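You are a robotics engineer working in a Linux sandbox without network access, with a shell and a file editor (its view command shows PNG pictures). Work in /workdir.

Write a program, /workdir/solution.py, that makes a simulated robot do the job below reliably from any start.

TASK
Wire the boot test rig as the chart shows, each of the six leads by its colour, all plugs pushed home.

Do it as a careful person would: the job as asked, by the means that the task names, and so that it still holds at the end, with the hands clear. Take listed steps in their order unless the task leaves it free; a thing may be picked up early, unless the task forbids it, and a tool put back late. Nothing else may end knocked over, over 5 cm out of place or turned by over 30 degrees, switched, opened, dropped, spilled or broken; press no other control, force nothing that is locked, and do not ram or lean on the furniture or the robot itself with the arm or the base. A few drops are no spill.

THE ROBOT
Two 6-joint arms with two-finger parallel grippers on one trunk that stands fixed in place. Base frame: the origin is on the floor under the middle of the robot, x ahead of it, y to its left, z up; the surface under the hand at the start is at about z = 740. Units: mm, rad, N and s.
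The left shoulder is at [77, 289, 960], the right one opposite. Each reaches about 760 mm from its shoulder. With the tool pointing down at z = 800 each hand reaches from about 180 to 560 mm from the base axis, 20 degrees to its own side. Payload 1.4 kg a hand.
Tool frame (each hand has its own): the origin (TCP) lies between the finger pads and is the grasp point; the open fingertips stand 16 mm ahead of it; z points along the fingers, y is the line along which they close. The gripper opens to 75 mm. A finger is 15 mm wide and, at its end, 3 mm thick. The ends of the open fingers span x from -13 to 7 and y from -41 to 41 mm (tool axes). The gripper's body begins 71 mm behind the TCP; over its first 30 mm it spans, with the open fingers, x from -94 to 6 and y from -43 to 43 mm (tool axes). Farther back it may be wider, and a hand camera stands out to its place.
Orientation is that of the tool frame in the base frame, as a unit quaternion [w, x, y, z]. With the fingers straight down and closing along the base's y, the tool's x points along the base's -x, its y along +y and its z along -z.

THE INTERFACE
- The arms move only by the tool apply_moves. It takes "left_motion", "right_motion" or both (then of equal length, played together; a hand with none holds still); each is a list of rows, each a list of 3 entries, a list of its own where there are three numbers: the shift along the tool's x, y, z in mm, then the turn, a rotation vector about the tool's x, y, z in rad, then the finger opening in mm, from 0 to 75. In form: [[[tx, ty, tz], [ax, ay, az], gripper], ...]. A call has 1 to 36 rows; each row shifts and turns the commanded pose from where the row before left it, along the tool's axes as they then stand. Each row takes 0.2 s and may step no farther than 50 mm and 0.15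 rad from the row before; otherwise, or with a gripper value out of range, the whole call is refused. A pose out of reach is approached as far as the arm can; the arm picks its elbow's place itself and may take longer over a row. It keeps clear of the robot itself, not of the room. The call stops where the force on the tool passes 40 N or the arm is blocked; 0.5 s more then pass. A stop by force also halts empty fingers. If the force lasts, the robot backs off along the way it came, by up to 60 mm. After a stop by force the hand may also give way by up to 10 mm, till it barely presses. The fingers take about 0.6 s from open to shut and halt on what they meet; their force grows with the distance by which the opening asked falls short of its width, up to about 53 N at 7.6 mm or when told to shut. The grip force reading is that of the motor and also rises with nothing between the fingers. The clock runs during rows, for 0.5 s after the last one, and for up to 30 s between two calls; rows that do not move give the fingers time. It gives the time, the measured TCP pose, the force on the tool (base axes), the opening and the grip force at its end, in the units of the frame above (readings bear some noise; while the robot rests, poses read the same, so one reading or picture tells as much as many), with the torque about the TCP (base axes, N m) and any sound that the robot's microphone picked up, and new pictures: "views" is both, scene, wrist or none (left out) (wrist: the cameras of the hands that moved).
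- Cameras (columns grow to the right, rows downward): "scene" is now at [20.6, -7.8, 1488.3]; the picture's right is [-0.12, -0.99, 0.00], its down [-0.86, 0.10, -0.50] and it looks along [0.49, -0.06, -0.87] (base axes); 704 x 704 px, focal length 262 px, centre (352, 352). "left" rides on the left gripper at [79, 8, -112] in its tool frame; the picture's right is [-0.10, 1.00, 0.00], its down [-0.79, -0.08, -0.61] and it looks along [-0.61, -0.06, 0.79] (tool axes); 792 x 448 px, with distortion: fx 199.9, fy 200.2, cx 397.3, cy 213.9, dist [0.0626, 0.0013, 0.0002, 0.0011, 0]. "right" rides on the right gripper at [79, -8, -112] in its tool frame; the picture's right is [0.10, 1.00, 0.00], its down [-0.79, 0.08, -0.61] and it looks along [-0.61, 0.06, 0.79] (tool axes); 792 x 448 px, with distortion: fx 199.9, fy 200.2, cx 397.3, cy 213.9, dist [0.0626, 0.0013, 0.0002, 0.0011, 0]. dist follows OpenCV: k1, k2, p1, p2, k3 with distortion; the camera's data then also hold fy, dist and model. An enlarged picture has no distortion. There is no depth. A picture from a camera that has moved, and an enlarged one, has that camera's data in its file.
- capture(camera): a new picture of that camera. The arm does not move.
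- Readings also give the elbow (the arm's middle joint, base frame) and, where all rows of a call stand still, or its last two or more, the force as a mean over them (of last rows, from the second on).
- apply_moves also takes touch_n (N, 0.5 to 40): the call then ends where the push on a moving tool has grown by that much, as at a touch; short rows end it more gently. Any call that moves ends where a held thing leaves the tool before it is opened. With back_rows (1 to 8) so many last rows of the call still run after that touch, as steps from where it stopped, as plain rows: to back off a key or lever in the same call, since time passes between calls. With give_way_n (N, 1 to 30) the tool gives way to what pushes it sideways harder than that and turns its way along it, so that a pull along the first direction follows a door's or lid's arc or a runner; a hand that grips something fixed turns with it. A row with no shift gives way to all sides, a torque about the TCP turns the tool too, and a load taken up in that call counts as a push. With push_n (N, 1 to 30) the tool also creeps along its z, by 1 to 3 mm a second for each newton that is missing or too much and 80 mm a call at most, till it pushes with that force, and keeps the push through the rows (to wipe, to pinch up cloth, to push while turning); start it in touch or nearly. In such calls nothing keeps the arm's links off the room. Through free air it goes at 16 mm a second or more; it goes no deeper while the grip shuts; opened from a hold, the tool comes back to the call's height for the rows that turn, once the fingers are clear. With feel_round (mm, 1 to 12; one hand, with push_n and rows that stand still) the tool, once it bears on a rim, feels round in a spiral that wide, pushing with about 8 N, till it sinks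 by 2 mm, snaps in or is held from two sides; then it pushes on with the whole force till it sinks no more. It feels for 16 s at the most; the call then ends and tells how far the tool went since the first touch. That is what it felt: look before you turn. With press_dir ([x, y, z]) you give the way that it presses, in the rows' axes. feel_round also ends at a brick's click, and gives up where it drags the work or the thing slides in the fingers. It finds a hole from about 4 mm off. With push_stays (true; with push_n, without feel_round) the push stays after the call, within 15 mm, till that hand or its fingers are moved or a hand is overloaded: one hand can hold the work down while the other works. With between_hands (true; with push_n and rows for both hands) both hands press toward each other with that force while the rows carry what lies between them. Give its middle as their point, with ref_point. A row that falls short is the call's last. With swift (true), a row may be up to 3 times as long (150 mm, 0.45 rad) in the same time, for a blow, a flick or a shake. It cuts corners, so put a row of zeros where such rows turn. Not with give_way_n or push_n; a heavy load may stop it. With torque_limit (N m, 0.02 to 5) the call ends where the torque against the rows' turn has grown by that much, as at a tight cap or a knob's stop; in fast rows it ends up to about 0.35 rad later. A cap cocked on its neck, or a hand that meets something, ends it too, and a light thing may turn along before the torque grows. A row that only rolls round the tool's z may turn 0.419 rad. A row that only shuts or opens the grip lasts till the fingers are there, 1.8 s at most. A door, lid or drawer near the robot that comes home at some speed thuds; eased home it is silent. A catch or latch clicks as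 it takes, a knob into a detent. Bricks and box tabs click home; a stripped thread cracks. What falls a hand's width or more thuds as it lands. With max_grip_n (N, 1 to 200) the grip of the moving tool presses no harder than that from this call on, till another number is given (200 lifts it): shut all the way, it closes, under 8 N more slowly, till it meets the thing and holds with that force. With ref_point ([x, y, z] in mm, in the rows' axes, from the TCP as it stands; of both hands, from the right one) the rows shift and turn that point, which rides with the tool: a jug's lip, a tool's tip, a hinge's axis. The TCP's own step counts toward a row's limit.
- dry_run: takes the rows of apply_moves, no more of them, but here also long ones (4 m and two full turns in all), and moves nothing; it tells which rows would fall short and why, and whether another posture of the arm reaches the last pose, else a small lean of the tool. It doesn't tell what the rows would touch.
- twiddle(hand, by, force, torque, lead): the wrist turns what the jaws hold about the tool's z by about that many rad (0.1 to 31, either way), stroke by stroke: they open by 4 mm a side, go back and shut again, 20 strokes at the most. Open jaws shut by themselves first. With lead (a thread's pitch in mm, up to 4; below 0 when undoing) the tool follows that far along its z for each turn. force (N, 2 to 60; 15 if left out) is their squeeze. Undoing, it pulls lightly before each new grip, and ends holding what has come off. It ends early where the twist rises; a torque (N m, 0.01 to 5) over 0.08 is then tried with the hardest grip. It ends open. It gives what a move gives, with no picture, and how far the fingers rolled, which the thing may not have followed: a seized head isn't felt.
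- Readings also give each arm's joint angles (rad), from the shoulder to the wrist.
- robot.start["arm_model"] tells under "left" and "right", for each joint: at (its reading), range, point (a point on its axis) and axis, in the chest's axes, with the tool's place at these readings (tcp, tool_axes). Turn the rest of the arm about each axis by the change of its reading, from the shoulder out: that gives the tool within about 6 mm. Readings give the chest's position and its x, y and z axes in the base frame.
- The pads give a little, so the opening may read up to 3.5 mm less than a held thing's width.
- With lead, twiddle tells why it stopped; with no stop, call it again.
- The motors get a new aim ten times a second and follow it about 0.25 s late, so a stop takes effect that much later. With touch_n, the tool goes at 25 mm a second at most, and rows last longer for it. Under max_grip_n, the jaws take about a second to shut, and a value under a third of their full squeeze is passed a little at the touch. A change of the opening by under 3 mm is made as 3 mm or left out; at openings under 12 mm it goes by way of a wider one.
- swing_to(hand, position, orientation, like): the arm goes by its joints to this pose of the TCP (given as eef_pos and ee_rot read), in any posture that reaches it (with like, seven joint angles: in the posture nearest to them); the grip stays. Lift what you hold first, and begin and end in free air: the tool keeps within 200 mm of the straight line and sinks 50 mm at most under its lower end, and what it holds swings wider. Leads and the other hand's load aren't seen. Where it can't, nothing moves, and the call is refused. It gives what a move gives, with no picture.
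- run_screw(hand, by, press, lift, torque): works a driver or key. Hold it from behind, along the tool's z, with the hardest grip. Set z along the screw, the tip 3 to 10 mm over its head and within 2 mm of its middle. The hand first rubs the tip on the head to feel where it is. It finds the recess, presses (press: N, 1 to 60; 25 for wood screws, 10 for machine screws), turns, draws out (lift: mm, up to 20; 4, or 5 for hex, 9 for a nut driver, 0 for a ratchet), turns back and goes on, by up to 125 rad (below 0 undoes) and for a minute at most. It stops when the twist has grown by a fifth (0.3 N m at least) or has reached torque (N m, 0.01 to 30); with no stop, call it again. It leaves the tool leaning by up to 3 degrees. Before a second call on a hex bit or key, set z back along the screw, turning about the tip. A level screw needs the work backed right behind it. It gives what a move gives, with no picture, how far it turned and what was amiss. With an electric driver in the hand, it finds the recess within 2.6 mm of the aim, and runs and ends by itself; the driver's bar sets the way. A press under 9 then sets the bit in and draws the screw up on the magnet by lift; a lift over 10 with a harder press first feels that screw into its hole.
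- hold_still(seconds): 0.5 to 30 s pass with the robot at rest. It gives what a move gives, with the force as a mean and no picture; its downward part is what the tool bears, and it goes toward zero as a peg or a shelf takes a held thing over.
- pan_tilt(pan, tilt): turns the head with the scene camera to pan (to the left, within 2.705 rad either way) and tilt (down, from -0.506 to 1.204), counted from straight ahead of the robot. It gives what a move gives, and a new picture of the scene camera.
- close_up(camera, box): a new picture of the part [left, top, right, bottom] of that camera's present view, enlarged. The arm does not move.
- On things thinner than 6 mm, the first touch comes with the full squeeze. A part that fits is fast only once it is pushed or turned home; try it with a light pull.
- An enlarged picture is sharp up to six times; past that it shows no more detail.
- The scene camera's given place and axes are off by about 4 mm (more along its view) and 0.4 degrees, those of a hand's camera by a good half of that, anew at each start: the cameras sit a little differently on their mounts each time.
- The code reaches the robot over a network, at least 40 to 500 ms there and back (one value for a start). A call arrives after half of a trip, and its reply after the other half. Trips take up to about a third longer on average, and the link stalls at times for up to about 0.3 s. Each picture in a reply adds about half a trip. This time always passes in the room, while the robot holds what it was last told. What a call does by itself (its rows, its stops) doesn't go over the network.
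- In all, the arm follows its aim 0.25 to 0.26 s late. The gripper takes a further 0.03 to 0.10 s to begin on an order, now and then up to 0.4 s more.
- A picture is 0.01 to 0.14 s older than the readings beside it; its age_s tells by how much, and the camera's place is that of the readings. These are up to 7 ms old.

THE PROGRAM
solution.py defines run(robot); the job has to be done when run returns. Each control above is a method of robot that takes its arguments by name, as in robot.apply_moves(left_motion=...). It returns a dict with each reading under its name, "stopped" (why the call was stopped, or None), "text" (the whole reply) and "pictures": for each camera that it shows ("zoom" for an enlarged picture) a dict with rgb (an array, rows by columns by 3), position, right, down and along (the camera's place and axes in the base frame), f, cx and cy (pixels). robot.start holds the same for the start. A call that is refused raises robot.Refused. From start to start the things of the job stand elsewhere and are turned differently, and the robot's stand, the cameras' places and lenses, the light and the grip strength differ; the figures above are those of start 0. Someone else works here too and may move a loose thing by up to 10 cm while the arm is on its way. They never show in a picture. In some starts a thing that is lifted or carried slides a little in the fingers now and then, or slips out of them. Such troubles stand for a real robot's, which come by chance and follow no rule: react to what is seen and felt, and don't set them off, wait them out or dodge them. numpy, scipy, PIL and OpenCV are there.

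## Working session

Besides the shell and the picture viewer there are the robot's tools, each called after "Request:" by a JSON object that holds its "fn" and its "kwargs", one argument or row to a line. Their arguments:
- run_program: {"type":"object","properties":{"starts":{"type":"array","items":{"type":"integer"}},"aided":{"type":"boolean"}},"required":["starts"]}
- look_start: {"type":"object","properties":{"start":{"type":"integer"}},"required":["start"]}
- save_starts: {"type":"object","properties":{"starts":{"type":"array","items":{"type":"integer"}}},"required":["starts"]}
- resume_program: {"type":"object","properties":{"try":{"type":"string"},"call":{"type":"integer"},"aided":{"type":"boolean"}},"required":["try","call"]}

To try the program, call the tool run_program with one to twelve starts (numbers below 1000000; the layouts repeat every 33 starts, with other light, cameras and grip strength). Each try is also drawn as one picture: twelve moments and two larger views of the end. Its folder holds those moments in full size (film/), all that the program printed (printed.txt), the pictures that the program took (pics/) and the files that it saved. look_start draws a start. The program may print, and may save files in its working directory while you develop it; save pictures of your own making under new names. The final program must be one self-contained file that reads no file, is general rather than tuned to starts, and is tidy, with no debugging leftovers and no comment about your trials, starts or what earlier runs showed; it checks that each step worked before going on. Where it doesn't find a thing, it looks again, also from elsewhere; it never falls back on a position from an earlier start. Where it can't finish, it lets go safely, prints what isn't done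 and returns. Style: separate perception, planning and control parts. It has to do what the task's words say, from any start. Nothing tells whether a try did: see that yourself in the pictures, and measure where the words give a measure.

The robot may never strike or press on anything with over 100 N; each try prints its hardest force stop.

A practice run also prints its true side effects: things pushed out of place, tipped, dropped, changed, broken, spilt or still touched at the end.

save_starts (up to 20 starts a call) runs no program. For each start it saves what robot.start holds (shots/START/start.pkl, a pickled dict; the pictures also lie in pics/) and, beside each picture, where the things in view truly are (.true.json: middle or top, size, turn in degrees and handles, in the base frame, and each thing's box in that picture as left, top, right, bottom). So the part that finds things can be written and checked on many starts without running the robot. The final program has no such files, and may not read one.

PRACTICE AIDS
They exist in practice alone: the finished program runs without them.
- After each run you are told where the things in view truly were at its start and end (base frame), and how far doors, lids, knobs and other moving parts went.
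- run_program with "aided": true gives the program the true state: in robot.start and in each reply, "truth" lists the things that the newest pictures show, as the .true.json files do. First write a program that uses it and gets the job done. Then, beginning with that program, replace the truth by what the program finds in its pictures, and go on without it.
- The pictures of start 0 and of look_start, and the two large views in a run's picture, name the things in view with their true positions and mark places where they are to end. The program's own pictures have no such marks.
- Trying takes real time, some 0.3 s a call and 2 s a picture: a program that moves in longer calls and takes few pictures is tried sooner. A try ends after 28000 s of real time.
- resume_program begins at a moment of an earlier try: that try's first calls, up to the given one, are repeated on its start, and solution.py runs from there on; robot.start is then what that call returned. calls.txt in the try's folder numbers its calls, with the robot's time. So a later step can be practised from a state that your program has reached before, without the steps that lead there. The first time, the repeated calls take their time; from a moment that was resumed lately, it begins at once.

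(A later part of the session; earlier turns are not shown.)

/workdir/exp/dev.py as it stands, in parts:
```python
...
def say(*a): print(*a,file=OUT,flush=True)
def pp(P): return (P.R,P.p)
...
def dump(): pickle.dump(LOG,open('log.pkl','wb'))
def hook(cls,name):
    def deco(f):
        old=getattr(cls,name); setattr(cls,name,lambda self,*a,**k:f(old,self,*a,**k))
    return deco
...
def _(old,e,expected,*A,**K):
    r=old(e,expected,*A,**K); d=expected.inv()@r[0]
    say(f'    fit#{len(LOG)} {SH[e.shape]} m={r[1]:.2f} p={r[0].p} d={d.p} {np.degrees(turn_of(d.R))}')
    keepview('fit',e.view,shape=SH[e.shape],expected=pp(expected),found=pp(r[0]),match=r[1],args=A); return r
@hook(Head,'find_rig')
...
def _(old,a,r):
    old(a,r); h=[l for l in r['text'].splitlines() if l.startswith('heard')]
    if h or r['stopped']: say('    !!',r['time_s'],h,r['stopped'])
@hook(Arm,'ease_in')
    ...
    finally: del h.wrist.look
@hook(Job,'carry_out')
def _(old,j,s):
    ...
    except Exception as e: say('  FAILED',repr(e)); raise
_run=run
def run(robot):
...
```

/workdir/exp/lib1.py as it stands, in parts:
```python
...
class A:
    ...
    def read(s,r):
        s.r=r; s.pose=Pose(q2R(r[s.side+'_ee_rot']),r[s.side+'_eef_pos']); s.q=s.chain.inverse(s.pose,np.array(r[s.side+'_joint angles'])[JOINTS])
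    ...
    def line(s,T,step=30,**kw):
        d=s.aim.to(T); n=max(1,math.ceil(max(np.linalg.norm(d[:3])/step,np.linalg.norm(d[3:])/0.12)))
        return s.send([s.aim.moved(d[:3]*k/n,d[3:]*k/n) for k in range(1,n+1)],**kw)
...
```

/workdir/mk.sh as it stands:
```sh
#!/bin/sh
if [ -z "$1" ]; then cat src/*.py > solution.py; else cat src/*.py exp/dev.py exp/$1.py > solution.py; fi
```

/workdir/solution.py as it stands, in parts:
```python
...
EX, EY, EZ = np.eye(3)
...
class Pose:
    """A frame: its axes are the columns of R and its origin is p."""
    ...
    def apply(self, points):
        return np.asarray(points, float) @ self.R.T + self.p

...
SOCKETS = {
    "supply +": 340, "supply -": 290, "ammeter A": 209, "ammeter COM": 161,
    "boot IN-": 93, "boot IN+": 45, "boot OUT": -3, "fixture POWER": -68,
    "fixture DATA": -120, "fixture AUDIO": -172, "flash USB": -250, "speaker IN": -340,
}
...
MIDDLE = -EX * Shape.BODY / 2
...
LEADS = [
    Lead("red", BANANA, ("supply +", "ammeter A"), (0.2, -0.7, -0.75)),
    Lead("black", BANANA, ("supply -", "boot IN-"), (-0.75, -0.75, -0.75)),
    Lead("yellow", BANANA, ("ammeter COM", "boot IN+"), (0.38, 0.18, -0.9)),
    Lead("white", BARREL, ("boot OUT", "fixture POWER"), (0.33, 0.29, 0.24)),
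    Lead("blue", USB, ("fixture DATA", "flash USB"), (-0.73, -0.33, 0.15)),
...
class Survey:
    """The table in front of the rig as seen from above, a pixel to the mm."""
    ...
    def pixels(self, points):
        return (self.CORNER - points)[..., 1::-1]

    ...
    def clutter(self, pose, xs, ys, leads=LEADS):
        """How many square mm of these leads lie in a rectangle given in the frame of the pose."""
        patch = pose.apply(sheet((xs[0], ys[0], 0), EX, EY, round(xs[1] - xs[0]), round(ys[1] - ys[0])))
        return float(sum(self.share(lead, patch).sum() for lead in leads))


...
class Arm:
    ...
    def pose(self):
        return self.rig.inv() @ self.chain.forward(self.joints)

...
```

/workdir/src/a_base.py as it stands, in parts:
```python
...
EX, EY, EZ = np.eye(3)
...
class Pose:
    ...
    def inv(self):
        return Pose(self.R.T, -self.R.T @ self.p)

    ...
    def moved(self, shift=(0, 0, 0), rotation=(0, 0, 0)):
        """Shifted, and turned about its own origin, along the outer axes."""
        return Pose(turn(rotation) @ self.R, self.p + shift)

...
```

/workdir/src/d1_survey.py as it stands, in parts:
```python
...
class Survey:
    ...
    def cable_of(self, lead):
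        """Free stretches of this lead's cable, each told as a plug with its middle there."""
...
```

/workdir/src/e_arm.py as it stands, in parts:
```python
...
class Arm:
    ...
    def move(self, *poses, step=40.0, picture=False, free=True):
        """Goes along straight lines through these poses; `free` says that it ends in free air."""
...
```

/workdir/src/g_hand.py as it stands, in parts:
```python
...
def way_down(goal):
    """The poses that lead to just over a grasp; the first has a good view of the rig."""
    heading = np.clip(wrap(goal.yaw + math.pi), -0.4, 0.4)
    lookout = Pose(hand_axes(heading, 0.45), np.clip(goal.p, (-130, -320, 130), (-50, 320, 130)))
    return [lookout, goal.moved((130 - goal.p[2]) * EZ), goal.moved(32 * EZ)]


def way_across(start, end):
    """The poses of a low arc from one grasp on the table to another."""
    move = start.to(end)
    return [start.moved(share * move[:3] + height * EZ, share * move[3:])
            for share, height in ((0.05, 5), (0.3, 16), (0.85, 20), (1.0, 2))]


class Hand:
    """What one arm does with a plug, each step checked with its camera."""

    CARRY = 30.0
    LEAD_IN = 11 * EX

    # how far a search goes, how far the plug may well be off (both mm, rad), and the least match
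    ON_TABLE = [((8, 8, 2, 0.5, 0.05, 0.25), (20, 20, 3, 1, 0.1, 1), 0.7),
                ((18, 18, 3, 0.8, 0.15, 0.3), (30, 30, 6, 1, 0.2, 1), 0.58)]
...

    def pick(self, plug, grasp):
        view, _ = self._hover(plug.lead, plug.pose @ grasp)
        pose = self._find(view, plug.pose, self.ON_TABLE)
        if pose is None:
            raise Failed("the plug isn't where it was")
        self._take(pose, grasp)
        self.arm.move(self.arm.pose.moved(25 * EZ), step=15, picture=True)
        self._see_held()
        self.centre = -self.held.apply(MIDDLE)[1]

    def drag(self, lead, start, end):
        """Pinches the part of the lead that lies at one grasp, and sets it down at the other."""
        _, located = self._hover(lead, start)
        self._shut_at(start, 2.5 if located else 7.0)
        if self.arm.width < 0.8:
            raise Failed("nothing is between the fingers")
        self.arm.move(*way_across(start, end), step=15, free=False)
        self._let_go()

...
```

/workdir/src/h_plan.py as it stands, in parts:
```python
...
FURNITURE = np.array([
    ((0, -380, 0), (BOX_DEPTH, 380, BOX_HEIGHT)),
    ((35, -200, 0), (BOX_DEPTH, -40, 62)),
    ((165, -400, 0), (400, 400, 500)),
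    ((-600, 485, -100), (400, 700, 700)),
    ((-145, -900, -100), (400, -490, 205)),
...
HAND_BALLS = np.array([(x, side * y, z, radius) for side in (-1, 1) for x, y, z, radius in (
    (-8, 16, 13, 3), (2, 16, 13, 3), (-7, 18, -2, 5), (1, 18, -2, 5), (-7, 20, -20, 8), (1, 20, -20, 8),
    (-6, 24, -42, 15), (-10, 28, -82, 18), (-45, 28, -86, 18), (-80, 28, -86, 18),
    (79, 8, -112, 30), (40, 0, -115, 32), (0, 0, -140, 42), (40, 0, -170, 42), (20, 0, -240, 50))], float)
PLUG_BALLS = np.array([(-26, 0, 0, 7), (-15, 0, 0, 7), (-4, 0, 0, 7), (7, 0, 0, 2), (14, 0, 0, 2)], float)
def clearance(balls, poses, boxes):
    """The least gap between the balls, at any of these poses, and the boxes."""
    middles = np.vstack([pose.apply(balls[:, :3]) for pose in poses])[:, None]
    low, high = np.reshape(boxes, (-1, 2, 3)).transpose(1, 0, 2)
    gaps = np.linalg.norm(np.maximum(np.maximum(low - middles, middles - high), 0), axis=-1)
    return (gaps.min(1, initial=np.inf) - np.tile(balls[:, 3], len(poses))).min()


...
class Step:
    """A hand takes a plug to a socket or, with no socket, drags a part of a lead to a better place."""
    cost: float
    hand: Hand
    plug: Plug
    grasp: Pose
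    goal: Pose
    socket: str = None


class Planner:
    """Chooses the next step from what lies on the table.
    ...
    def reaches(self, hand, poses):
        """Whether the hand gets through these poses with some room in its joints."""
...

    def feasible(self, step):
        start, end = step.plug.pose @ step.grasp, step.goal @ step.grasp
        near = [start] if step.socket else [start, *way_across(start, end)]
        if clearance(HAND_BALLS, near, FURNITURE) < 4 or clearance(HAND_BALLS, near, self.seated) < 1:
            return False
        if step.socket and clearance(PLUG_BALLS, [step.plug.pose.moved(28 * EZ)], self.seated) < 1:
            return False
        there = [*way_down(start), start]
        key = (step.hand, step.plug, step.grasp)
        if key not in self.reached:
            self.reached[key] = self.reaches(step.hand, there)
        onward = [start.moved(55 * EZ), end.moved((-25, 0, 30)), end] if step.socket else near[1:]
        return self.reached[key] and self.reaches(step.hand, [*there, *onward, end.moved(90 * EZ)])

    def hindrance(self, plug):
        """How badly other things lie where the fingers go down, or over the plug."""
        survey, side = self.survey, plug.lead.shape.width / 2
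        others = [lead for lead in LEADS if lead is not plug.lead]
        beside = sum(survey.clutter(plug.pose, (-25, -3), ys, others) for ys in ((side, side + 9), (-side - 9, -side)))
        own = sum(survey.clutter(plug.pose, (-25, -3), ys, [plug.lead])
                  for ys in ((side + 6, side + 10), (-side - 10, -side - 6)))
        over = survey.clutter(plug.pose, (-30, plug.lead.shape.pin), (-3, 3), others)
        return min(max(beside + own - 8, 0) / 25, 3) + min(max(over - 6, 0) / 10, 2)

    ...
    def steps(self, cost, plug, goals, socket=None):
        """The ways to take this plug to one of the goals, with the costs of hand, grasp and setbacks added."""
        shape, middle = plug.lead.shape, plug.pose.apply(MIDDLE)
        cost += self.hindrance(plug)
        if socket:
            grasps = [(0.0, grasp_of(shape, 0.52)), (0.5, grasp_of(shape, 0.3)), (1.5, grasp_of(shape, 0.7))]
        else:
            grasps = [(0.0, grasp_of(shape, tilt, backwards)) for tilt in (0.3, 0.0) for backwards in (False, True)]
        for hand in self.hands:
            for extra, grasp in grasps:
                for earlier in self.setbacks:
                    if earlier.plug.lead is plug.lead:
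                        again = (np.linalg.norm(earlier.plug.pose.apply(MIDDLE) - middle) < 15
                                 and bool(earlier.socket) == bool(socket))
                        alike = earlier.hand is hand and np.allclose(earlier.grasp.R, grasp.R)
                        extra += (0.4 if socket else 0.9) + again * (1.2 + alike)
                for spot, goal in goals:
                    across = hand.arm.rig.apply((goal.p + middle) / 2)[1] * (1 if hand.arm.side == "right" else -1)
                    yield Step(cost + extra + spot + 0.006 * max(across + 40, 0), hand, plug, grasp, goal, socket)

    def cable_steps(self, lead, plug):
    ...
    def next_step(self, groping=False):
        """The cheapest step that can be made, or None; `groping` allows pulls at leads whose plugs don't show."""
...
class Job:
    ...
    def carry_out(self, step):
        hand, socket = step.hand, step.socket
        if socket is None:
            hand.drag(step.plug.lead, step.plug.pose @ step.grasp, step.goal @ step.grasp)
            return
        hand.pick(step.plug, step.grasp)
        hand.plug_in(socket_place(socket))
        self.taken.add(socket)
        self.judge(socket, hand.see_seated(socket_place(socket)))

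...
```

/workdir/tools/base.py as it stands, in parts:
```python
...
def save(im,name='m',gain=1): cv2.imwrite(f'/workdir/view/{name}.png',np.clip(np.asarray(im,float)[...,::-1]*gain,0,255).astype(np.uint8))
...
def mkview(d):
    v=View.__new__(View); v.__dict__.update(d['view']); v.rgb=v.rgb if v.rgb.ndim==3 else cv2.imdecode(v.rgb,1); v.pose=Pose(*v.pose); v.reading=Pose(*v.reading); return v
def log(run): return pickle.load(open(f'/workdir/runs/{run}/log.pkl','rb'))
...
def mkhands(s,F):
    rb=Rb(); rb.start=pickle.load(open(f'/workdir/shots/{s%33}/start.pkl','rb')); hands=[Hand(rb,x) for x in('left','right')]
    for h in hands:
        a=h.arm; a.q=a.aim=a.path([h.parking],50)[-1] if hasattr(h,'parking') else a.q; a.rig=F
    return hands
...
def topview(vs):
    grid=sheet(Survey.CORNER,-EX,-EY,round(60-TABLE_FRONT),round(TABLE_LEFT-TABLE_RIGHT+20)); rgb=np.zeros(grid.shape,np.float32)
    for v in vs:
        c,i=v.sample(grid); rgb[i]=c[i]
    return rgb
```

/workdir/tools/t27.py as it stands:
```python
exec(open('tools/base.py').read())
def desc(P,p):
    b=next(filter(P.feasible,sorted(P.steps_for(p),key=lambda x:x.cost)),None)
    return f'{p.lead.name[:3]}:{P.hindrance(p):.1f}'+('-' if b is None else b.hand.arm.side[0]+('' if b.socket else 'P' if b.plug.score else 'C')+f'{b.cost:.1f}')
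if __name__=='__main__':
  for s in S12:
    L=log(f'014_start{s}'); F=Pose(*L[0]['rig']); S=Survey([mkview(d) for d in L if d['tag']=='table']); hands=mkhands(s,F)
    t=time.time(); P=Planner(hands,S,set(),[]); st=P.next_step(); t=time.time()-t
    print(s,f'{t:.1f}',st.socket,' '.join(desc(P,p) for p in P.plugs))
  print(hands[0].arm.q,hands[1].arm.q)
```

```bash
cd /workdir && python - <<'E'
p='src/h_plan.py'; s=open(p).read()
a=s[s.index('        beside = sum(survey.clutter'):s.index('        return min(max(beside')]
s=s.replace(a,'''        beside = sum(survey.clutter(plug.pose, (-25, -3), ys, leads) for gap, leads in ((2, others), (6, [plug.lead]))
                     for ys in ((side + gap, side + 10), (-side - 10, -side - gap)))
        over = survey.clutter(plug.pose, (-30, -2), (-3, 3), others)
''').replace('max(beside + own - 8, 0)','max(beside - 8, 0)')
open(p,'w').write(s)
p='exp/dev.py'; s=open(p).read()
a=s[s.index("@hook(Job,'carry_out')"):s.index('_run=run')]
s=s.replace(a,'''import traceback
@hook(Job,'carry_out')
def _(old,j,s):
    say(f'== {s.plug.lead.name} at {s.plug.pose.p[:2]} yaw {math.degrees(s.plug.pose.yaw):.0f} sc {s.plug.score:.2f} {s.hand.arm.side} cost {s.cost:.2f} tilt {math.degrees(math.acos(-s.grasp.R[2,2])):.0f} back {s.grasp.R[0,0]>0} ->',s.socket or (s.goal.p,round(math.degrees(s.goal.yaw))))
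    old(j,s)
@hook(Job,'attempt')
def _(old,j,hand,action,*A):
    if action.__name__ in('press_again','overlook'): say('==',action.__name__,A[1:] or A)
    def f(*A):
        try: return action(*A)
        except Exception as e: say('  FAILED',repr(e),'' if isinstance(e,(Failed,Halted)) else traceback.format_exc()); raise
    return old(j,hand,f,*A)
@hook(Job,'inspect')
def _(old,j): say('== inspect'); dump(); return old(j)
@hook(Hand,'_shut_at')
def _(old,h,goal,*A):
    old(h,goal,*A); say('    shut',(h.arm.pose.p-goal.p),h.arm.width,h.arm.reply[h.arm.side+'_wrist_force'])
''').replace("args=A); return r","args=A,jaws=e.jaws and (pp(e.jaws[0]),e.jaws[1])); return r")
s=s.replace("say('    !!',r['time_s'],h,r['stopped'])","say('    !!',a.side,r['time_s'],h,r['stopped'])")
open(p,'w').write(s)
E
cat > tools/t40.py <<'E'
exec(open('tools/base.py').read())
L=log('017_start0'); vs=[mkview(d) for d in L[194:196]]; S=Survey(vs,set(SOCKETS)-{'supply -'}); im=np.clip(topview(vs)*1.3,0,255).astype(np.uint8); im=cv2.resize(im,None,fx=2,fy=2)
for l in LEADS:
    for p in S.cable_of(l):
        a,b=(tuple((S.pixels(p.pose.apply(MIDDLE+EX*k))*2).astype(int).tolist()) for k in(-6,6)); cv2.line(im,a,b,(255,0,255),2)
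print([(p.lead.name,p.pose.p,round(p.score,2)) for p in S.plugs]); save(im)
P=Planner(mkhands(0,Pose(*L[0]['rig'])),S,set(SOCKETS)-{'supply -'},[]); st=P.next_step(); print(st.cost,st.socket,st.plug.pose.p,st.goal.p,st.plug.score)
E
python tools/t40.py; ./mk.sh full; python -c "import ast;ast.parse(open('solution.py').read())"
```

```text
[('red', array([-125.17,  215.16,    6.06]), np.float32(0.56)), ('black', array([-51.89, 169.94,   6.06]), np.float32(0.89)), ('black', array([-143.29,  131.47,    6.06]), np.float32(0.58))]
4.370126813304318 None [-51.89 169.94   6.06] [-75.   290.     6.06] 0.89019734
```

View /workdir/view/m.png

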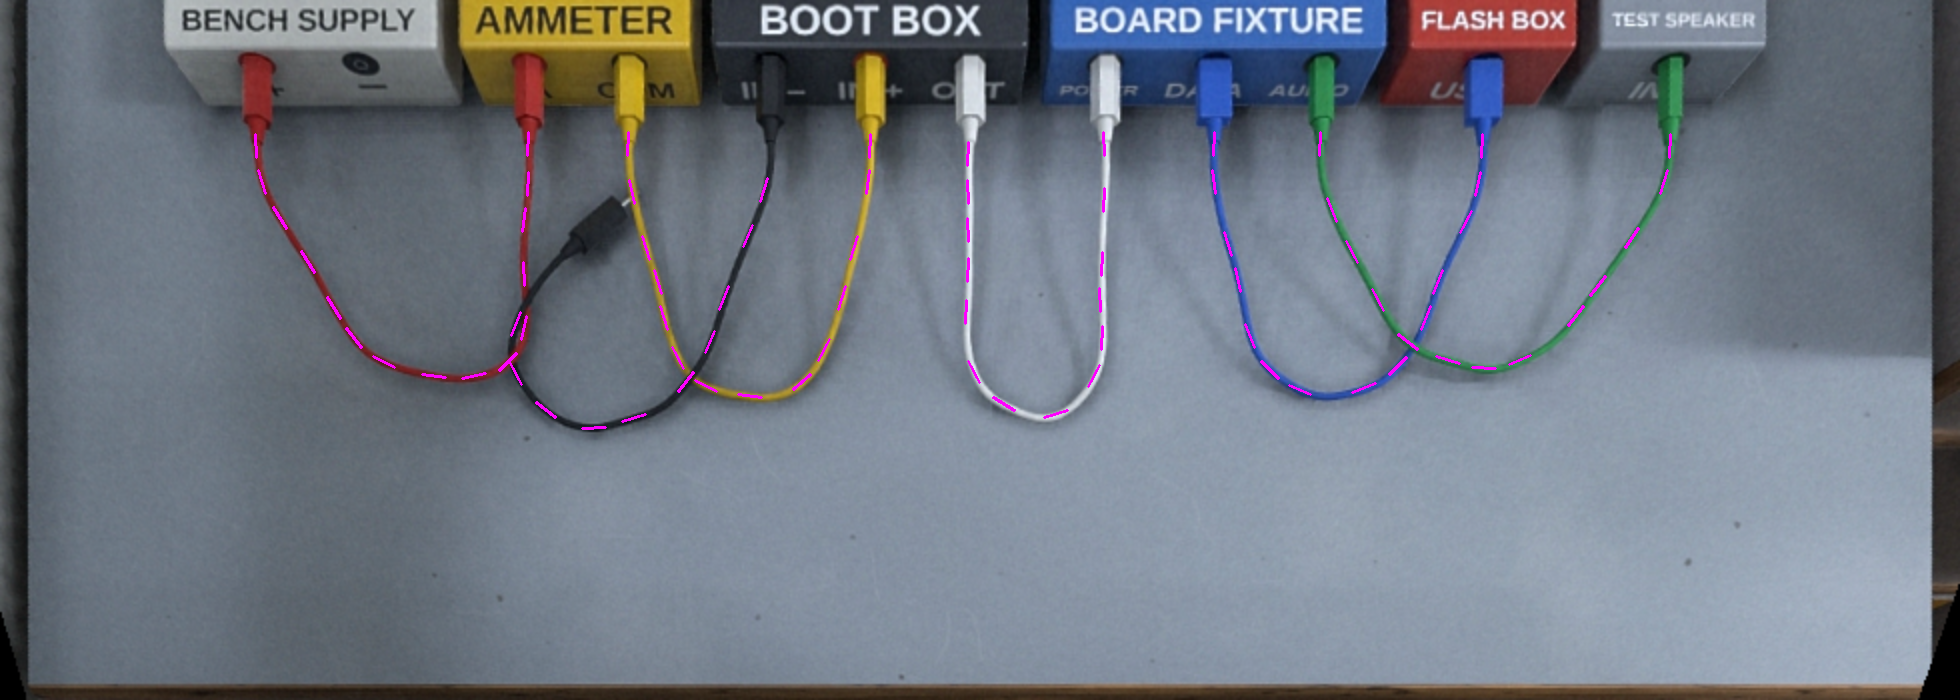

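```bash
cd /workdir && cat > tools/sub.py <<'E'
def sub(p,*pairs):
    s=open(p).read()
    for a,b in pairs:
        assert s.count(a)==1,(p,a,s.count(a))
        s=s.replace(a,b)
    open(p,'w').write(s)
E
python - <<'E'
exec(open('tools/sub.py').read())
s=open('src/g_hand.py').read()
sub('src/g_hand.py',
(s[s.index('def way_across'):s.index('class Hand:')],'''def way_up(start, retreat):
    """The poses that lift a grasp off the table, after drawing it back by this much."""
    return [start.moved(retreat + 5 * EZ), start.moved(retreat + 25 * EZ)]


def way_across(start, end, retreat):
    """The poses from one grasp on the table to another: along the table if near, else over all cables."""
    if np.linalg.norm(end.p - start.p) < 60:
        return [start.moved(8 * EZ), end.moved(12 * EZ), end.moved(2 * EZ)]
    return [*way_up(start, retreat), start.moved(retreat + 55 * EZ), end.moved(55 * EZ), end.moved(2 * EZ)]


'''),
('def pick(self, plug, grasp):','def pick(self, plug, grasp, retreat):'),
('self.arm.move(self.arm.pose.moved(25 * EZ), step=15, picture=True)','self.arm.move(*way_up(self.arm.pose, retreat), step=15, picture=True)'),
('def drag(self, lead, start, end):','def drag(self, lead, start, end, retreat):'),
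('self.arm.move(*way_across(start, end), step=15, free=False)','self.arm.move(*way_across(start, end, retreat), step=18, free=False)'))
s=open('src/h_plan.py').read()
sub('src/h_plan.py',
('''    goal: Pose
    socket: str = None
''','''    goal: Pose
    retreat: np.ndarray
    socket: str = None
'''),
(s[s.index('    def feasible'):s.index('    def hindrance')],'''    def feasible(self, step):
        start, end = step.plug.pose @ step.grasp, step.goal @ step.grasp
        low = way_up(start, step.retreat) if step.socket else way_across(start, end, step.retreat)
        if clearance(HAND_BALLS, [start, *low], FURNITURE) < 4 or clearance(HAND_BALLS, [start, *low], self.seated) < 1:
            return False
        if step.plug.score and clearance(PLUG_BALLS, [pose @ step.grasp.inv() for pose in low], self.seated) < 0:
            return False
        there = [*way_down(start), start]
        key = (step.hand, step.plug, step.grasp)
        if key not in self.reached:
            self.reached[key] = self.reaches(step.hand, there)
        onward = [low[-1].moved(30 * EZ), end.moved((-25, 0, 30)), end] if step.socket else []
        return self.reached[key] and self.reaches(step.hand, [*there, *low, *onward, end.moved(90 * EZ)])

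    def retreat(self, plug):
        """The shortest pull backward that frees the plug from under the seated ones."""
        for way in (0, 15, 30):
            retreat = -way * plug.pose.R[:, 0]
            if clearance(PLUG_BALLS, way_up(plug.pose, retreat), self.seated) > 6:
                break
        return retreat

'''),
('''        shape, middle = plug.lead.shape, plug.pose.apply(MIDDLE)
''','''        shape, middle, retreat = plug.lead.shape, plug.pose.apply(MIDDLE), self.retreat(plug)
'''),
('''                    yield Step(cost + extra + spot + 0.006 * max(across + 40, 0), hand, plug, grasp, goal, socket)
''','''                    total = cost + extra + spot + 0.006 * max(across + 40, 0)
                    yield Step(total, hand, plug, grasp, goal, retreat, socket)
'''),
('step.goal @ step.grasp)\n            return','step.goal @ step.grasp, step.retreat)\n            return'),
('hand.pick(step.plug, step.grasp)','hand.pick(step.plug, step.grasp, step.retreat)'))
E
python tools/t40.py; python tools/t27.py | cut -c1-200; ./mk.sh full
```

```text
[('red', array([-125.17,  215.16,    6.06]), np.float32(0.56)), ('black', array([-51.89, 169.94,   6.06]), np.float32(0.89)), ('black', array([-143.29,  131.47,    6.06]), np.float32(0.58))]
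-0.4300564081140925 supply - [-51.89 169.94   6.06] [  0. 290.  34.] 0.89019734
0 0.4 fixture POWER red:0.0l1.3 red:0.0l1.5 bla:0.0l5.5 bla:0.0l2.1 yel:0.0l0.7 yel:0.0l0.7 whi:0.0r0.5 whi:0.0r0.4 blu:0.0r1.1 blu:0.0r0.9 gre:0.0r2.7 gre:0.0r2.0
6 0.5 fixture DATA red:0.0l1.3 red:0.0l1.3 bla:0.0l2.0 bla:0.0l1.6 yel:0.0l1.0 yel:0.0l1.2 whi:0.0r1.0 whi:0.0r0.9 blu:0.0r0.7 blu:0.0r0.8 gre:0.0r1.4 gre:0.0r1.8
10 0.4 supply - red:0.0l5.5 red:0.1l2.3 bla:0.0l0.4 bla:0.0l1.2 yel:0.0l1.2 yel:0.0l1.3 whi:0.0r1.7 whi:0.0r1.6 blu:0.0r1.3 blu:0.0r1.2 gre:0.0r1.8 gre:0.0r4.4
14 0.4 boot IN+ red:0.0l2.4 red:0.0l2.6 bla:0.0l4.8 bla:0.0l1.5 yel:0.0l0.5 yel:0.0l0.8 whi:0.0l1.4 whi:1.9r3.3 blu:0.0r1.2 blu:0.0r1.2 gre:0.0r4.6 gre:0.0rC9.7
15 0.5 flash USB red:0.0l1.9 red:2.0l3.6 bla:0.0l0.9 bla:0.0l1.8 yel:0.0l0.8 yel:0.0l1.0 whi:0.0r1.2 whi:0.0r1.2 blu:0.0r1.0 blu:0.0r0.6 gre:0.0r1.5 gre:0.0r2.2
18 0.4 flash USB red:0.0l1.9 red:0.0lP6.3 bla:0.0l0.9 bla:0.0l0.7 yel:0.0l1.4 yel:0.0l1.9 whi:0.0l1.1 whi:0.0r1.1 blu:0.0r0.6 blu:0.0r0.5 gre:0.0r1.8 gre:0.0r1.2
21 0.4 boot OUT red:0.2l2.2 red:0.4l1.9 bla:0.0l1.6 bla:0.0l1.1 yel:0.0l1.6 yel:0.7l2.3 whi:0.0l0.7 whi:0.0r0.8 blu:0.0r5.2 blu:0.0r1.8 gre:0.0r1.7 gre:0.0r1.8
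22 0.4 supply - red:0.0l2.1 red:0.0l2.2 bla:0.0l1.0 bla:0.0l0.5 yel:0.0l1.1 yel:0.0l1.2 whi:0.0r1.4 whi:0.0l1.8 blu:0.0r1.8 blu:0.0r1.7 gre:0.0r3.4 gre:0.0rC9.7
25 0.4 boot IN+ red:0.7l5.5 red:0.0l2.0 bla:0.0l2.2 bla:0.0l1.8 yel:0.0l0.7 yel:0.0l0.7 whi:0.0l1.2 whi:0.0r1.2 blu:1.6r3.4 blu:0.0r1.7 gre:0.0r5.2 gre:0.0r2.3
28 0.5 supply + red:0.0l0.8 red:0.0l0.6 bla:3.0lC9.1 bla:3.0l6.3 yel:0.0l0.8 yel:0.0l0.6 whi:0.0r1.1 whi:0.0r2.9 blu:0.9r5.6 blu:0.0r1.7 gre:0.0r2.6 gre:0.0r3.4
29 0.4 fixture POWER red:0.0l5.0 red:0.0l1.6 bla:0.0l1.4 bla:0.0l1.4 yel:0.0l1.5 yel:0.0l1.5 whi:0.0r0.8 whi:0.0r0.8 blu:0.0r1.6 blu:0.0r1.6 gre:0.0r4.7 gre:0.0r5.8
30 0.4 boot IN- red:0.0l1.4 red:0.0l1.2 bla:0.0l0.6 bla:0.0l1.0 yel:0.0l4.1 yel:0.0r5.3 whi:2.8r4.5 whi:0.0r4.5 blu:0.0r1.6 blu:0.0r5.8 gre:0.0r1.3 gre:0.0r1.4
[-0.14 -0.32  1.64  1.02  1.47 -0.1 ] [-0.14 -0.32  1.64  1.02  1.47 -0.1 ]
```

```bash
cd /workdir && ls && wc -l src/*.py solution.py && cat mk.sh
```

```text
exp
mk.sh
old
pics
runs
shots
solution.py
src
start0
tools
view
   184 src/a_base.py
   168 src/b_view.py
   108 src/c_track.py
   143 src/d1_survey.py
   107 src/d2_fit.py
   223 src/e_arm.py
    86 src/f_eyes.py
   268 src/g_hand.py
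   337 src/h_plan.py
  1701 solution.py
  3325 total
#!/bin/sh
if [ -z "$1" ]; then cat src/*.py > solution.py; else cat src/*.py exp/dev.py exp/$1.py > solution.py; fi
```

```bash
cd /workdir && cat src/a_base.py src/b_view.py src/c_track.py
```

```text
"""Wire the boot test rig: six leads, twelve plugs.

Parts: geometry, the rig and its plugs, perception, control, planning.
Most places are given in the rig frame: the origin lies on the table under the
middle of the rig's front, x points into the rig, y to the left and z up (mm).
"""
import math
from dataclasses import dataclass

import cv2
import numpy as np
from scipy import ndimage
from scipy.optimize import least_squares
from scipy.spatial import ConvexHull
from scipy.spatial.transform import Rotation

# ---------------------------------------------------------------- geometry

EX, EY, EZ = np.eye(3)


def turn(vector):
    return Rotation.from_rotvec(vector).as_matrix()


def turn_of(matrix):
    return Rotation.from_matrix(matrix).as_rotvec()


def unit(vector):
    return vector / np.linalg.norm(vector, axis=-1, keepdims=True)


def wrap(angle):
    return (angle + math.pi) % (2 * math.pi) - math.pi


class Pose:
    """A frame: its axes are the columns of R and its origin is p."""

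    def __init__(self, R=None, p=None):
        self.R = np.eye(3) if R is None else np.array(R, float)
        self.p = np.zeros(3) if p is None else np.array(p, float)

    def __matmul__(self, other):
        return Pose(self.R @ other.R, self.R @ other.p + self.p)

    def inv(self):
        return Pose(self.R.T, -self.R.T @ self.p)

    def apply(self, points):
        return np.asarray(points, float) @ self.R.T + self.p

    def moved(self, shift=(0, 0, 0), rotation=(0, 0, 0)):
        """Shifted, and turned about its own origin, along the outer axes."""
        return Pose(turn(rotation) @ self.R, self.p + shift)

    def to(self, other):
        """The shift and the turn that `moved` needs to reach the other pose."""
        return np.r_[other.p - self.p, turn_of(other.R @ self.R.T)]

    @property
    def yaw(self):
        return math.atan2(self.R[1, 0], self.R[0, 0])


def nearest_rotation(matrix):
    u, _, v = np.linalg.svd(matrix)
    return u @ v


# ---------------------------------------------------- the rig and its plugs

TABLE_Z = 740.0
TABLE_FRONT, TABLE_RIGHT, TABLE_LEFT = -290.0, -490.0, 470.0
BOX_DEPTH, BOX_HEIGHT = 110.0, 46.0
SOCKET_Z, SOCKET_RADIUS = 34.0, 8.6

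# right edge, left edge and rough paint of each box
BOXES = [
    (250, 380, (190, 190, 185)),
    (130, 240, (215, 175, 25)),
    (-30, 120, (55, 57, 63)),
    (-200, -40, (55, 115, 200)),
    (-290, -210, (195, 55, 45)),
    (-380, -300, (135, 140, 148)),
]

SOCKETS = {
    "supply +": 340, "supply -": 290, "ammeter A": 209, "ammeter COM": 161,
    "boot IN-": 93, "boot IN+": 45, "boot OUT": -3, "fixture POWER": -68,
    "fixture DATA": -120, "fixture AUDIO": -172, "flash USB": -250, "speaker IN": -340,
}


def socket_place(name):
    return np.array([0.0, SOCKETS[name], SOCKET_Z])


class Solid:
    """A convex part: the planes of its faces, and its edges with the two faces that meet in each."""

    def __init__(self, vertices):
        hull = ConvexHull(vertices)
        self.planes = hull.equations
        ends, faces = [], []
        for face, others in enumerate(hull.neighbors):
            for corner, other in enumerate(others):
                if other > face and self.planes[face, :3] @ self.planes[other, :3] < 0.999:
                    ends.append(hull.points[np.delete(hull.simplices[face], corner)])
                    faces.append((face, other))
        self.ends, self.faces = np.array(ends), np.array(faces)

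    def edges_from(self, eye):
        """The outline and the sharp edges that face the eye."""
        facing = (self.planes @ np.r_[eye, 1] > 0)[self.faces]
        sharp = self.planes[self.faces, :3].prod(1).sum(1) < 0.6
        return self.ends[(facing[:, 0] != facing[:, 1]) | (facing.all(1) & sharp)]

    def hides(self, points, eye):
        here, slope = points @ self.planes[:, :3].T + self.planes[:, 3] + 0.05, (eye - points) @ self.planes[:, :3].T
        meet = -here / np.where(np.abs(slope) < 1e-9, 1e-9, slope)
        return np.where(slope < 0, meet, 0).max(1).clip(0) < np.where(slope >= 0, meet, 1).min(1)


def corners(xs, ys, zs):
    return np.array([(x, y, z) for x in xs for y in ys for z in zs], float)


def rod(sides, *stations):
    """The vertices of a rod along x that has these (x, radius)."""
    angles = np.arange(sides) * 2 * math.pi / sides
    return np.array([(x, r * math.cos(a), r * math.sin(a)) for x, r in stations for a in angles])


def rounded(box, radius):
    ball = unit(np.delete(corners(*[(-1, 0, 1)] * 3), 13, 0)) * radius
    return ((box - radius * np.sign(box - box.mean(0)))[:, None] + ball).reshape(-1, 3)


class Shape:
    """A plug in its own frame: x runs along the pin from the front of the body, z is up."""

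    BODY, BOOT = 28.0, 10.0

    def __init__(self, body, pin, sides):
        self.width, self.height = np.ptp(body[:, 1:], axis=0)
        self.pin, self.sides = pin[:, 0].max(), sides
        rear = -self.BODY - self.BOOT
        self.parts = [Solid(body), Solid(pin), Solid(rod(12, (-self.BODY, 4.1), (rear, 2.6)))]
        self.cord = Solid(rod(8, (rear, 1.9), (rear - 25, 3.5)))


def round_plug(radius, pin, pin_radius):
    tip = [(pin - pin_radius * (1 - math.sin(a)), pin_radius * math.cos(a)) for a in (0, 0.6, 1.2)]
    return Shape(rod(6, (0, radius), (-Shape.BODY, radius)), rod(12, (0, pin_radius), *tip), 6)


BANANA = round_plug(7.0, 16.0, 1.9)
BARREL = round_plug(7.0, 10.0, 2.75)
JACK = round_plug(5.8, 14.5, 1.75)
USB = Shape(rounded(corners((-Shape.BODY, 0), (-8, 8), (-4.5, 4.5)), 1.4),
            np.vstack([corners((0, 7.3), (-6, 6), (-2.25, 2.25)), corners((9,), (-4.8, 4.8), (-1, 1))]), 2)
MIDDLE = -EX * Shape.BODY / 2


@dataclass(eq=False)
class Lead:
    """A line of the chart; `tint` is the log of the lead's colour over the table's."""
    name: str
    shape: Shape
    sockets: tuple
    tint: tuple


LEADS = [
    Lead("red", BANANA, ("supply +", "ammeter A"), (0.2, -0.7, -0.75)),
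    Lead("black", BANANA, ("supply -", "boot IN-"), (-0.75, -0.75, -0.75)),
    Lead("yellow", BANANA, ("ammeter COM", "boot IN+"), (0.38, 0.18, -0.9)),
    Lead("white", BARREL, ("boot OUT", "fixture POWER"), (0.33, 0.29, 0.24)),
    Lead("blue", USB, ("fixture DATA", "flash USB"), (-0.73, -0.33, 0.15)),
    Lead("green", JACK, ("fixture AUDIO", "speaker IN"), (-0.75, -0.05, -0.55)),
]
BLACK = LEADS[1]

# -------------------------------------------------------------- perception


class View:
    """A picture and the pose of its camera (x right, y down, z along)."""

    def __init__(self, picture, frame=None):
        self.rgb = picture["rgb"]
        axes = np.array([picture["right"], picture["down"], picture["along"]]).T
        self.reading = Pose(nearest_rotation(axes), picture["position"])
        self.pose = self.reading if frame is None else frame @ self.reading
        self.focal = np.array([picture["f"], picture.get("fy", picture["f"])])
        self.centre = np.array([picture["cx"], picture["cy"]]) - 0.5
        self.dist = np.array(picture.get("dist", np.zeros(5)), float)
        self.size = np.array(self.rgb.shape[1::-1])

    def _distort(self, xy):
        k1, k2, p1, p2, k3 = self.dist
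        x, y = xy[..., 0], xy[..., 1]
        r = np.minimum(x * x + y * y, 25.0)
        gain = 1 + r * (k1 + r * (k2 + r * k3))
        return np.stack([x * gain + 2 * p1 * x * y + p2 * (r + 2 * x * x),
                         y * gain + p1 * (r + 2 * y * y) + 2 * p2 * x * y], -1)

    def project(self, points, pose=None):
        pose = pose or self.pose
        local = (np.asarray(points, float) - pose.p) @ pose.R
        xy = local[..., :2] / np.maximum(local[..., 2:], 1e-3)
        return (self._distort(xy) if self.dist.any() else xy) * self.focal + self.centre

    def local_rays(self, pixels):
        seen = (np.asarray(pixels, float) - self.centre) / self.focal
        xy = seen
        for _ in range(12 if self.dist.any() else 0):
            xy = xy + 0.7 * (seen - self._distort(xy))
        return np.concatenate([xy, np.ones_like(xy[..., :1])], -1)

    def on_plane(self, pixels, axis, level):
        """Where the rays of these pixels meet the plane `axis` = level."""
        rays = self.local_rays(pixels) @ self.pose.R.T
        reach = (level - self.pose.p[axis]) / rays[..., axis]
        return self.pose.p + rays * reach[..., None]

    def shows(self, pixels, margin=1.0):
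        return ((pixels >= margin) & (pixels <= self.size - 1 - margin)).all(-1)

    def sample(self, points, image=None):
        """The colours at these points, and which of them are in the picture."""
        pixels = self.project(points)
        return lookup(self.rgb if image is None else image, pixels), self.shows(pixels)


def lookup(image, pixels):
    grid = np.clip(pixels, -1e4, 1e4).astype(np.float32)
    return cv2.remap(image.astype(np.float32, copy=False), grid[..., 0], grid[..., 1],
                     cv2.INTER_LINEAR, borderMode=cv2.BORDER_REPLICATE)


def blur(image, sigma):
    return cv2.GaussianBlur(image.astype(np.float32, copy=False), (0, 0), sigma)


def grey(rgb):
    return rgb.astype(np.float32, copy=False) @ np.float32([0.35, 0.45, 0.2])


def sheet(origin, down, right, rows, columns):
    """A grid of points that starts at the origin, with these steps."""
    i, j = np.mgrid[:rows, :columns]
    return np.array(origin, float) + i[..., None] * np.array(down) + j[..., None] * np.array(right)


def peak(score):
    """The column, the row (between pixels) and the value of the highest score."""
    row, column = np.unravel_index(np.argmax(score), score.shape)
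    place = np.array([column, row], float)
    if 0 < row < score.shape[0] - 1 and 0 < column < score.shape[1] - 1:
        near = score[row - 1:row + 2, column - 1:column + 2].astype(float)
        slope = np.array([near[1, 2] - near[1, 0], near[2, 1] - near[0, 1]]) / 2
        mixed = (near[2, 2] + near[0, 0] - near[0, 2] - near[2, 0]) / 4
        bend = np.array([[near[1, 2] + near[1, 0] - 2 * near[1, 1], mixed],
                         [mixed, near[2, 1] + near[0, 1] - 2 * near[1, 1]]])
        if np.linalg.det(bend) > 1e-12:
            place -= np.clip(np.linalg.solve(bend, slope), -1, 1)
    return place, float(score[row, column])


def fit_camera(view, points, pixels, start, slack, noise):
    """The camera pose that shows the points at these pixels.

    `slack` is how far (mm, rad) it may well be from `start`.
    """
    weight = 1 / np.repeat(slack, 3)

    def misfit(x):
        error = view.project(points, start.moved(x[:3], x[3:])) - pixels
        return np.r_[error.ravel() / noise, x * weight]

    x = least_squares(misfit, start.to(view.pose), loss="soft_l1", x_scale=1 / weight).x
    return start.moved(x[:3], x[3:])


def hues(rgb):
    log = np.log(rgb.astype(np.float32) + 20)
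    return np.dstack([log[..., 0] - log[..., 1], log[..., 2] - log[..., 1]])


def find_rig(view):
    """The rig's rough pose in the base frame, by the colours of its boxes."""
    step = 3.0
    template = np.full((67, 270, 3), (128, 134, 142), np.float32)
    for right, left, paint in BOXES:
        template[10:57, round((405 - left) / step):round((405 - right) / step)] = paint
    template = hues(blur(template, 1.0))
    best = (0.5, None)
    for yaw in np.radians(np.arange(-15, 15.1, 0.75)):
        frame = Pose(turn(EZ * yaw), (0, 0, TABLE_Z))
        grid = frame.apply(sheet((830, 720, BOX_HEIGHT), -step * EX, -step * EY, 185, 480))
        seen = hues(view.sample(grid)[0])
        (column, row), score = peak(cv2.matchTemplate(seen, template, cv2.TM_CCOEFF_NORMED))
        if score > best[0]:
            back = 830 - step * (row + 9.5)
            best = (score, Pose(frame.R, frame.apply((back - BOX_DEPTH, 720 - step * (column + 134.5), 0))))
    return best[1]


def find_disc(view, place, reach):
    """The middle of a socket's disc near this place, and how clearly it shows."""
    step = 0.4
    inner = round((SOCKET_RADIUS + 3) / step)
    half = inner + round(reach / step)
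    corner = place + (EY + EZ) * half * step
    patch, inside = view.sample(sheet(corner, -step * EZ, -step * EY, 2 * half + 1, 2 * half + 1))
    if not inside.all():
        return place, 0.0
    offset = np.hypot(*np.mgrid[-inner:inner + 1, -inner:inner + 1]) * step - SOCKET_RADIUS
    outside, within = (np.exp(-((offset - side) / 0.7) ** 2) for side in (1, -1))
    rim = (outside / outside.sum() - within / within.sum()).astype(np.float32)
    log = np.log(patch + 15)
    contrast = [cv2.matchTemplate(np.ascontiguousarray(log[..., c]), rim, cv2.TM_CCORR) for c in range(3)]
    (column, row), score = peak(np.maximum(np.max(contrast, 0), 0))
    return corner - step * ((column + inner) * EY + (row + inner) * EZ), score


def fit_rig(views, rough):
    """The rig's pose as the head camera reads it, from its sockets; or None."""
    start = rough.inv() @ views[0].reading
    camera = start
    for reach in (9.0, 3.0):
        places, rays = [], []
        for view in views:
            view.pose = camera
            for name in SOCKETS:
                found, score = find_disc(view, socket_place(name), reach)
                if score > 0.25:
                    places.append(socket_place(name))
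                    rays.append(found)
        if len({place[1] for place in places}) < 6:
            return None
        first = views[0]
        pixels = first.project(np.array(rays))
        camera = fit_camera(first, np.array(places), pixels, start, (15.0, 0.012), 0.5)
        error = np.linalg.norm(first.project(np.array(places), camera) - pixels, axis=1)
    for view in views:
        view.pose = camera
    return views[0].reading @ camera.inv() if np.median(error) < 1.5 else None


class RigMap:
    """The rig's faces as the head camera sees them; a hand camera finds its own pose by them."""

    STEP = 0.5
    PATCH = 9

    def __init__(self, views):
        step = self.STEP
        front = sheet((0, 390, BOX_HEIGHT), -step * EZ, -step * EY, round(BOX_HEIGHT / step) + 1, round(780 / step))
        top = sheet((BOX_DEPTH, 390, BOX_HEIGHT), -step * EX, -step * EY, round(BOX_DEPTH / step), round(780 / step))
        self.faces = self._paint(views, np.vstack([top, front]))
        self.rays = {}

    @staticmethod
    def _paint(views, grid):
        colours = np.zeros(grid.shape, np.float32)
        known = np.zeros(grid.shape[:2], bool)
        for view in views:
            seen, inside = view.sample(grid)
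            colours[inside] = seen[inside]
            known |= inside
        x, y, z = np.moveaxis(grid, -1, 0)
        flat = np.zeros_like(known)
        for right, left, _ in BOXES:
            flat |= (y > right + 3) & (y < left - 3)
        flat &= np.where(x > 0, (x > 3) & (x < BOX_DEPTH - 3), (z > 4) & (z < BOX_HEIGHT - 2.5))
        flat &= ~((x > 38) & (y > -200) & (y < -40))
        return np.dstack([grey(colours), flat & known])

    def _places(self, pose, rays):
        """Where the rays meet the rig's front or top."""
        rays = rays @ pose.R.T.astype(rays.dtype)
        front = -pose.p[0] / np.maximum(rays[..., 0], 1e-6)
        top = (BOX_HEIGHT - pose.p[2]) / np.minimum(rays[..., 2], -1e-6)
        on_front = pose.p[2] + front * rays[..., 2] < BOX_HEIGHT
        return pose.p + rays * np.where(on_front, front, top)[..., None], on_front

    def _render(self, view):
        """What the camera should show of the faces, and where that holds."""
        key = (*view.focal, *view.centre)
        if key not in self.rays:
            fine = np.stack(np.meshgrid(*[(np.arange(2 * n) - 0.5) / 2 for n in view.size]), -1)
            self.rays[key] = view.local_rays(fine).astype(np.float32)
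        places, on_front = self._places(view.pose, self.rays[key])
        rows = np.where(on_front, BOX_DEPTH + BOX_HEIGHT - places[..., 2], BOX_DEPTH - places[..., 0])
        fine = lookup(self.faces, np.dstack([390 - places[..., 1], rows]) / self.STEP)
        image = cv2.resize(fine, tuple(int(n) for n in view.size), interpolation=cv2.INTER_AREA)
        return image[..., 0], image[..., 1] > 0.99

    def _matches(self, view, hidden, reach):
        """Points of the rig, the pixels at which the picture shows them, and how many were sought."""
        half = self.PATCH
        drawn, valid = self._render(view)
        valid &= ~hidden
        drawn, seen = blur(drawn, 0.8), blur(grey(view.rgb), 0.6)
        inner = cv2.erode(valid.astype(np.uint8), np.ones((3, 3), np.uint8)).astype(np.float32)
        gx, gy = (cv2.Sobel(np.log(drawn + 15), cv2.CV_32F, *order) * inner for order in ((1, 0), (0, 1)))
        xx, yy, xy, cover = (cv2.blur(a, (2 * half + 1,) * 2) for a in (gx * gx, gy * gy, gx * gy, inner))
        texture = ((xx + yy) / 2 - np.hypot((xx - yy) / 2, xy)) * (cover > 0.35) * inner
        points, pixels, sought = [], [], 0
        while len(points) < 150 and texture.max() > 0.01:
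            row, column = np.unravel_index(np.argmax(texture), texture.shape)
            cv2.circle(texture, (int(column), int(row)), half + 1, 0, -1)
            if not view.shows(np.array([column, row]), half + 1):
                continue
            sought += 1
            top, left = max(row - half - reach, 0), max(column - half - reach, 0)
            window = seen[top:row + half + reach + 1, left:column + half + reach + 1]
            box = np.s_[row - half:row + half + 1, column - half:column + half + 1]
            score = cv2.matchTemplate(window, drawn[box], cv2.TM_CCOEFF_NORMED, mask=inner[box])
            place, best = peak(np.nan_to_num(score, posinf=0, neginf=0))
            if best > (0.7 if reach > 6 else 0.8):
                points.append((column, row))
                pixels.append(place + (left + half, top + half))
        return self._places(view.pose, view.local_rays(np.reshape(points, (-1, 2))))[0], np.array(pixels), sought

    @staticmethod
    def _consensus(view, points, pixels):
        """The matches that agree on one small move of the camera."""
        here = view.project(points)
        scale = np.repeat([10.0, 0.06], 3)
        slopes = np.stack([view.project(points, view.pose.moved(*np.split(0.01 * step, 2))) - here
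                           for step in np.diag(scale)], -1) / 0.01
        chance = np.random.default_rng(0)
        best = np.zeros(len(points), bool)
        for _ in range(100):
            agree = chance.choice(len(points), 3, replace=False)
            for _ in range(3):
                a, b = slopes[agree].reshape(-1, 6), (pixels - here)[agree].ravel()
                move = np.linalg.solve(a.T @ a + 0.5 * np.eye(6), a.T @ b)
                agree = np.linalg.norm(slopes @ move - (pixels - here), axis=1) < 2.0
            if agree.sum() > best.sum():
                best = agree
        return best

    def locate(self, view, hidden, sure=False):
        """Corrects the view's pose; False, with the pose unchanged, if the rig doesn't show."""
        start = view.pose
        for reach in (10, 3) if sure else (32, 6, 3):
            points, pixels, sought = self._matches(view, hidden, reach)
            agree = self._consensus(view, points, pixels) if len(points) >= 8 else []
            if np.sum(agree) < (8 if reach > 3 else np.clip(0.55 * sought, 15, 45)):
                view.pose = start
                return False
            view.pose = fit_camera(view, points[agree], pixels[agree], start, (8.0, 0.05), 0.3)
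        return True
```

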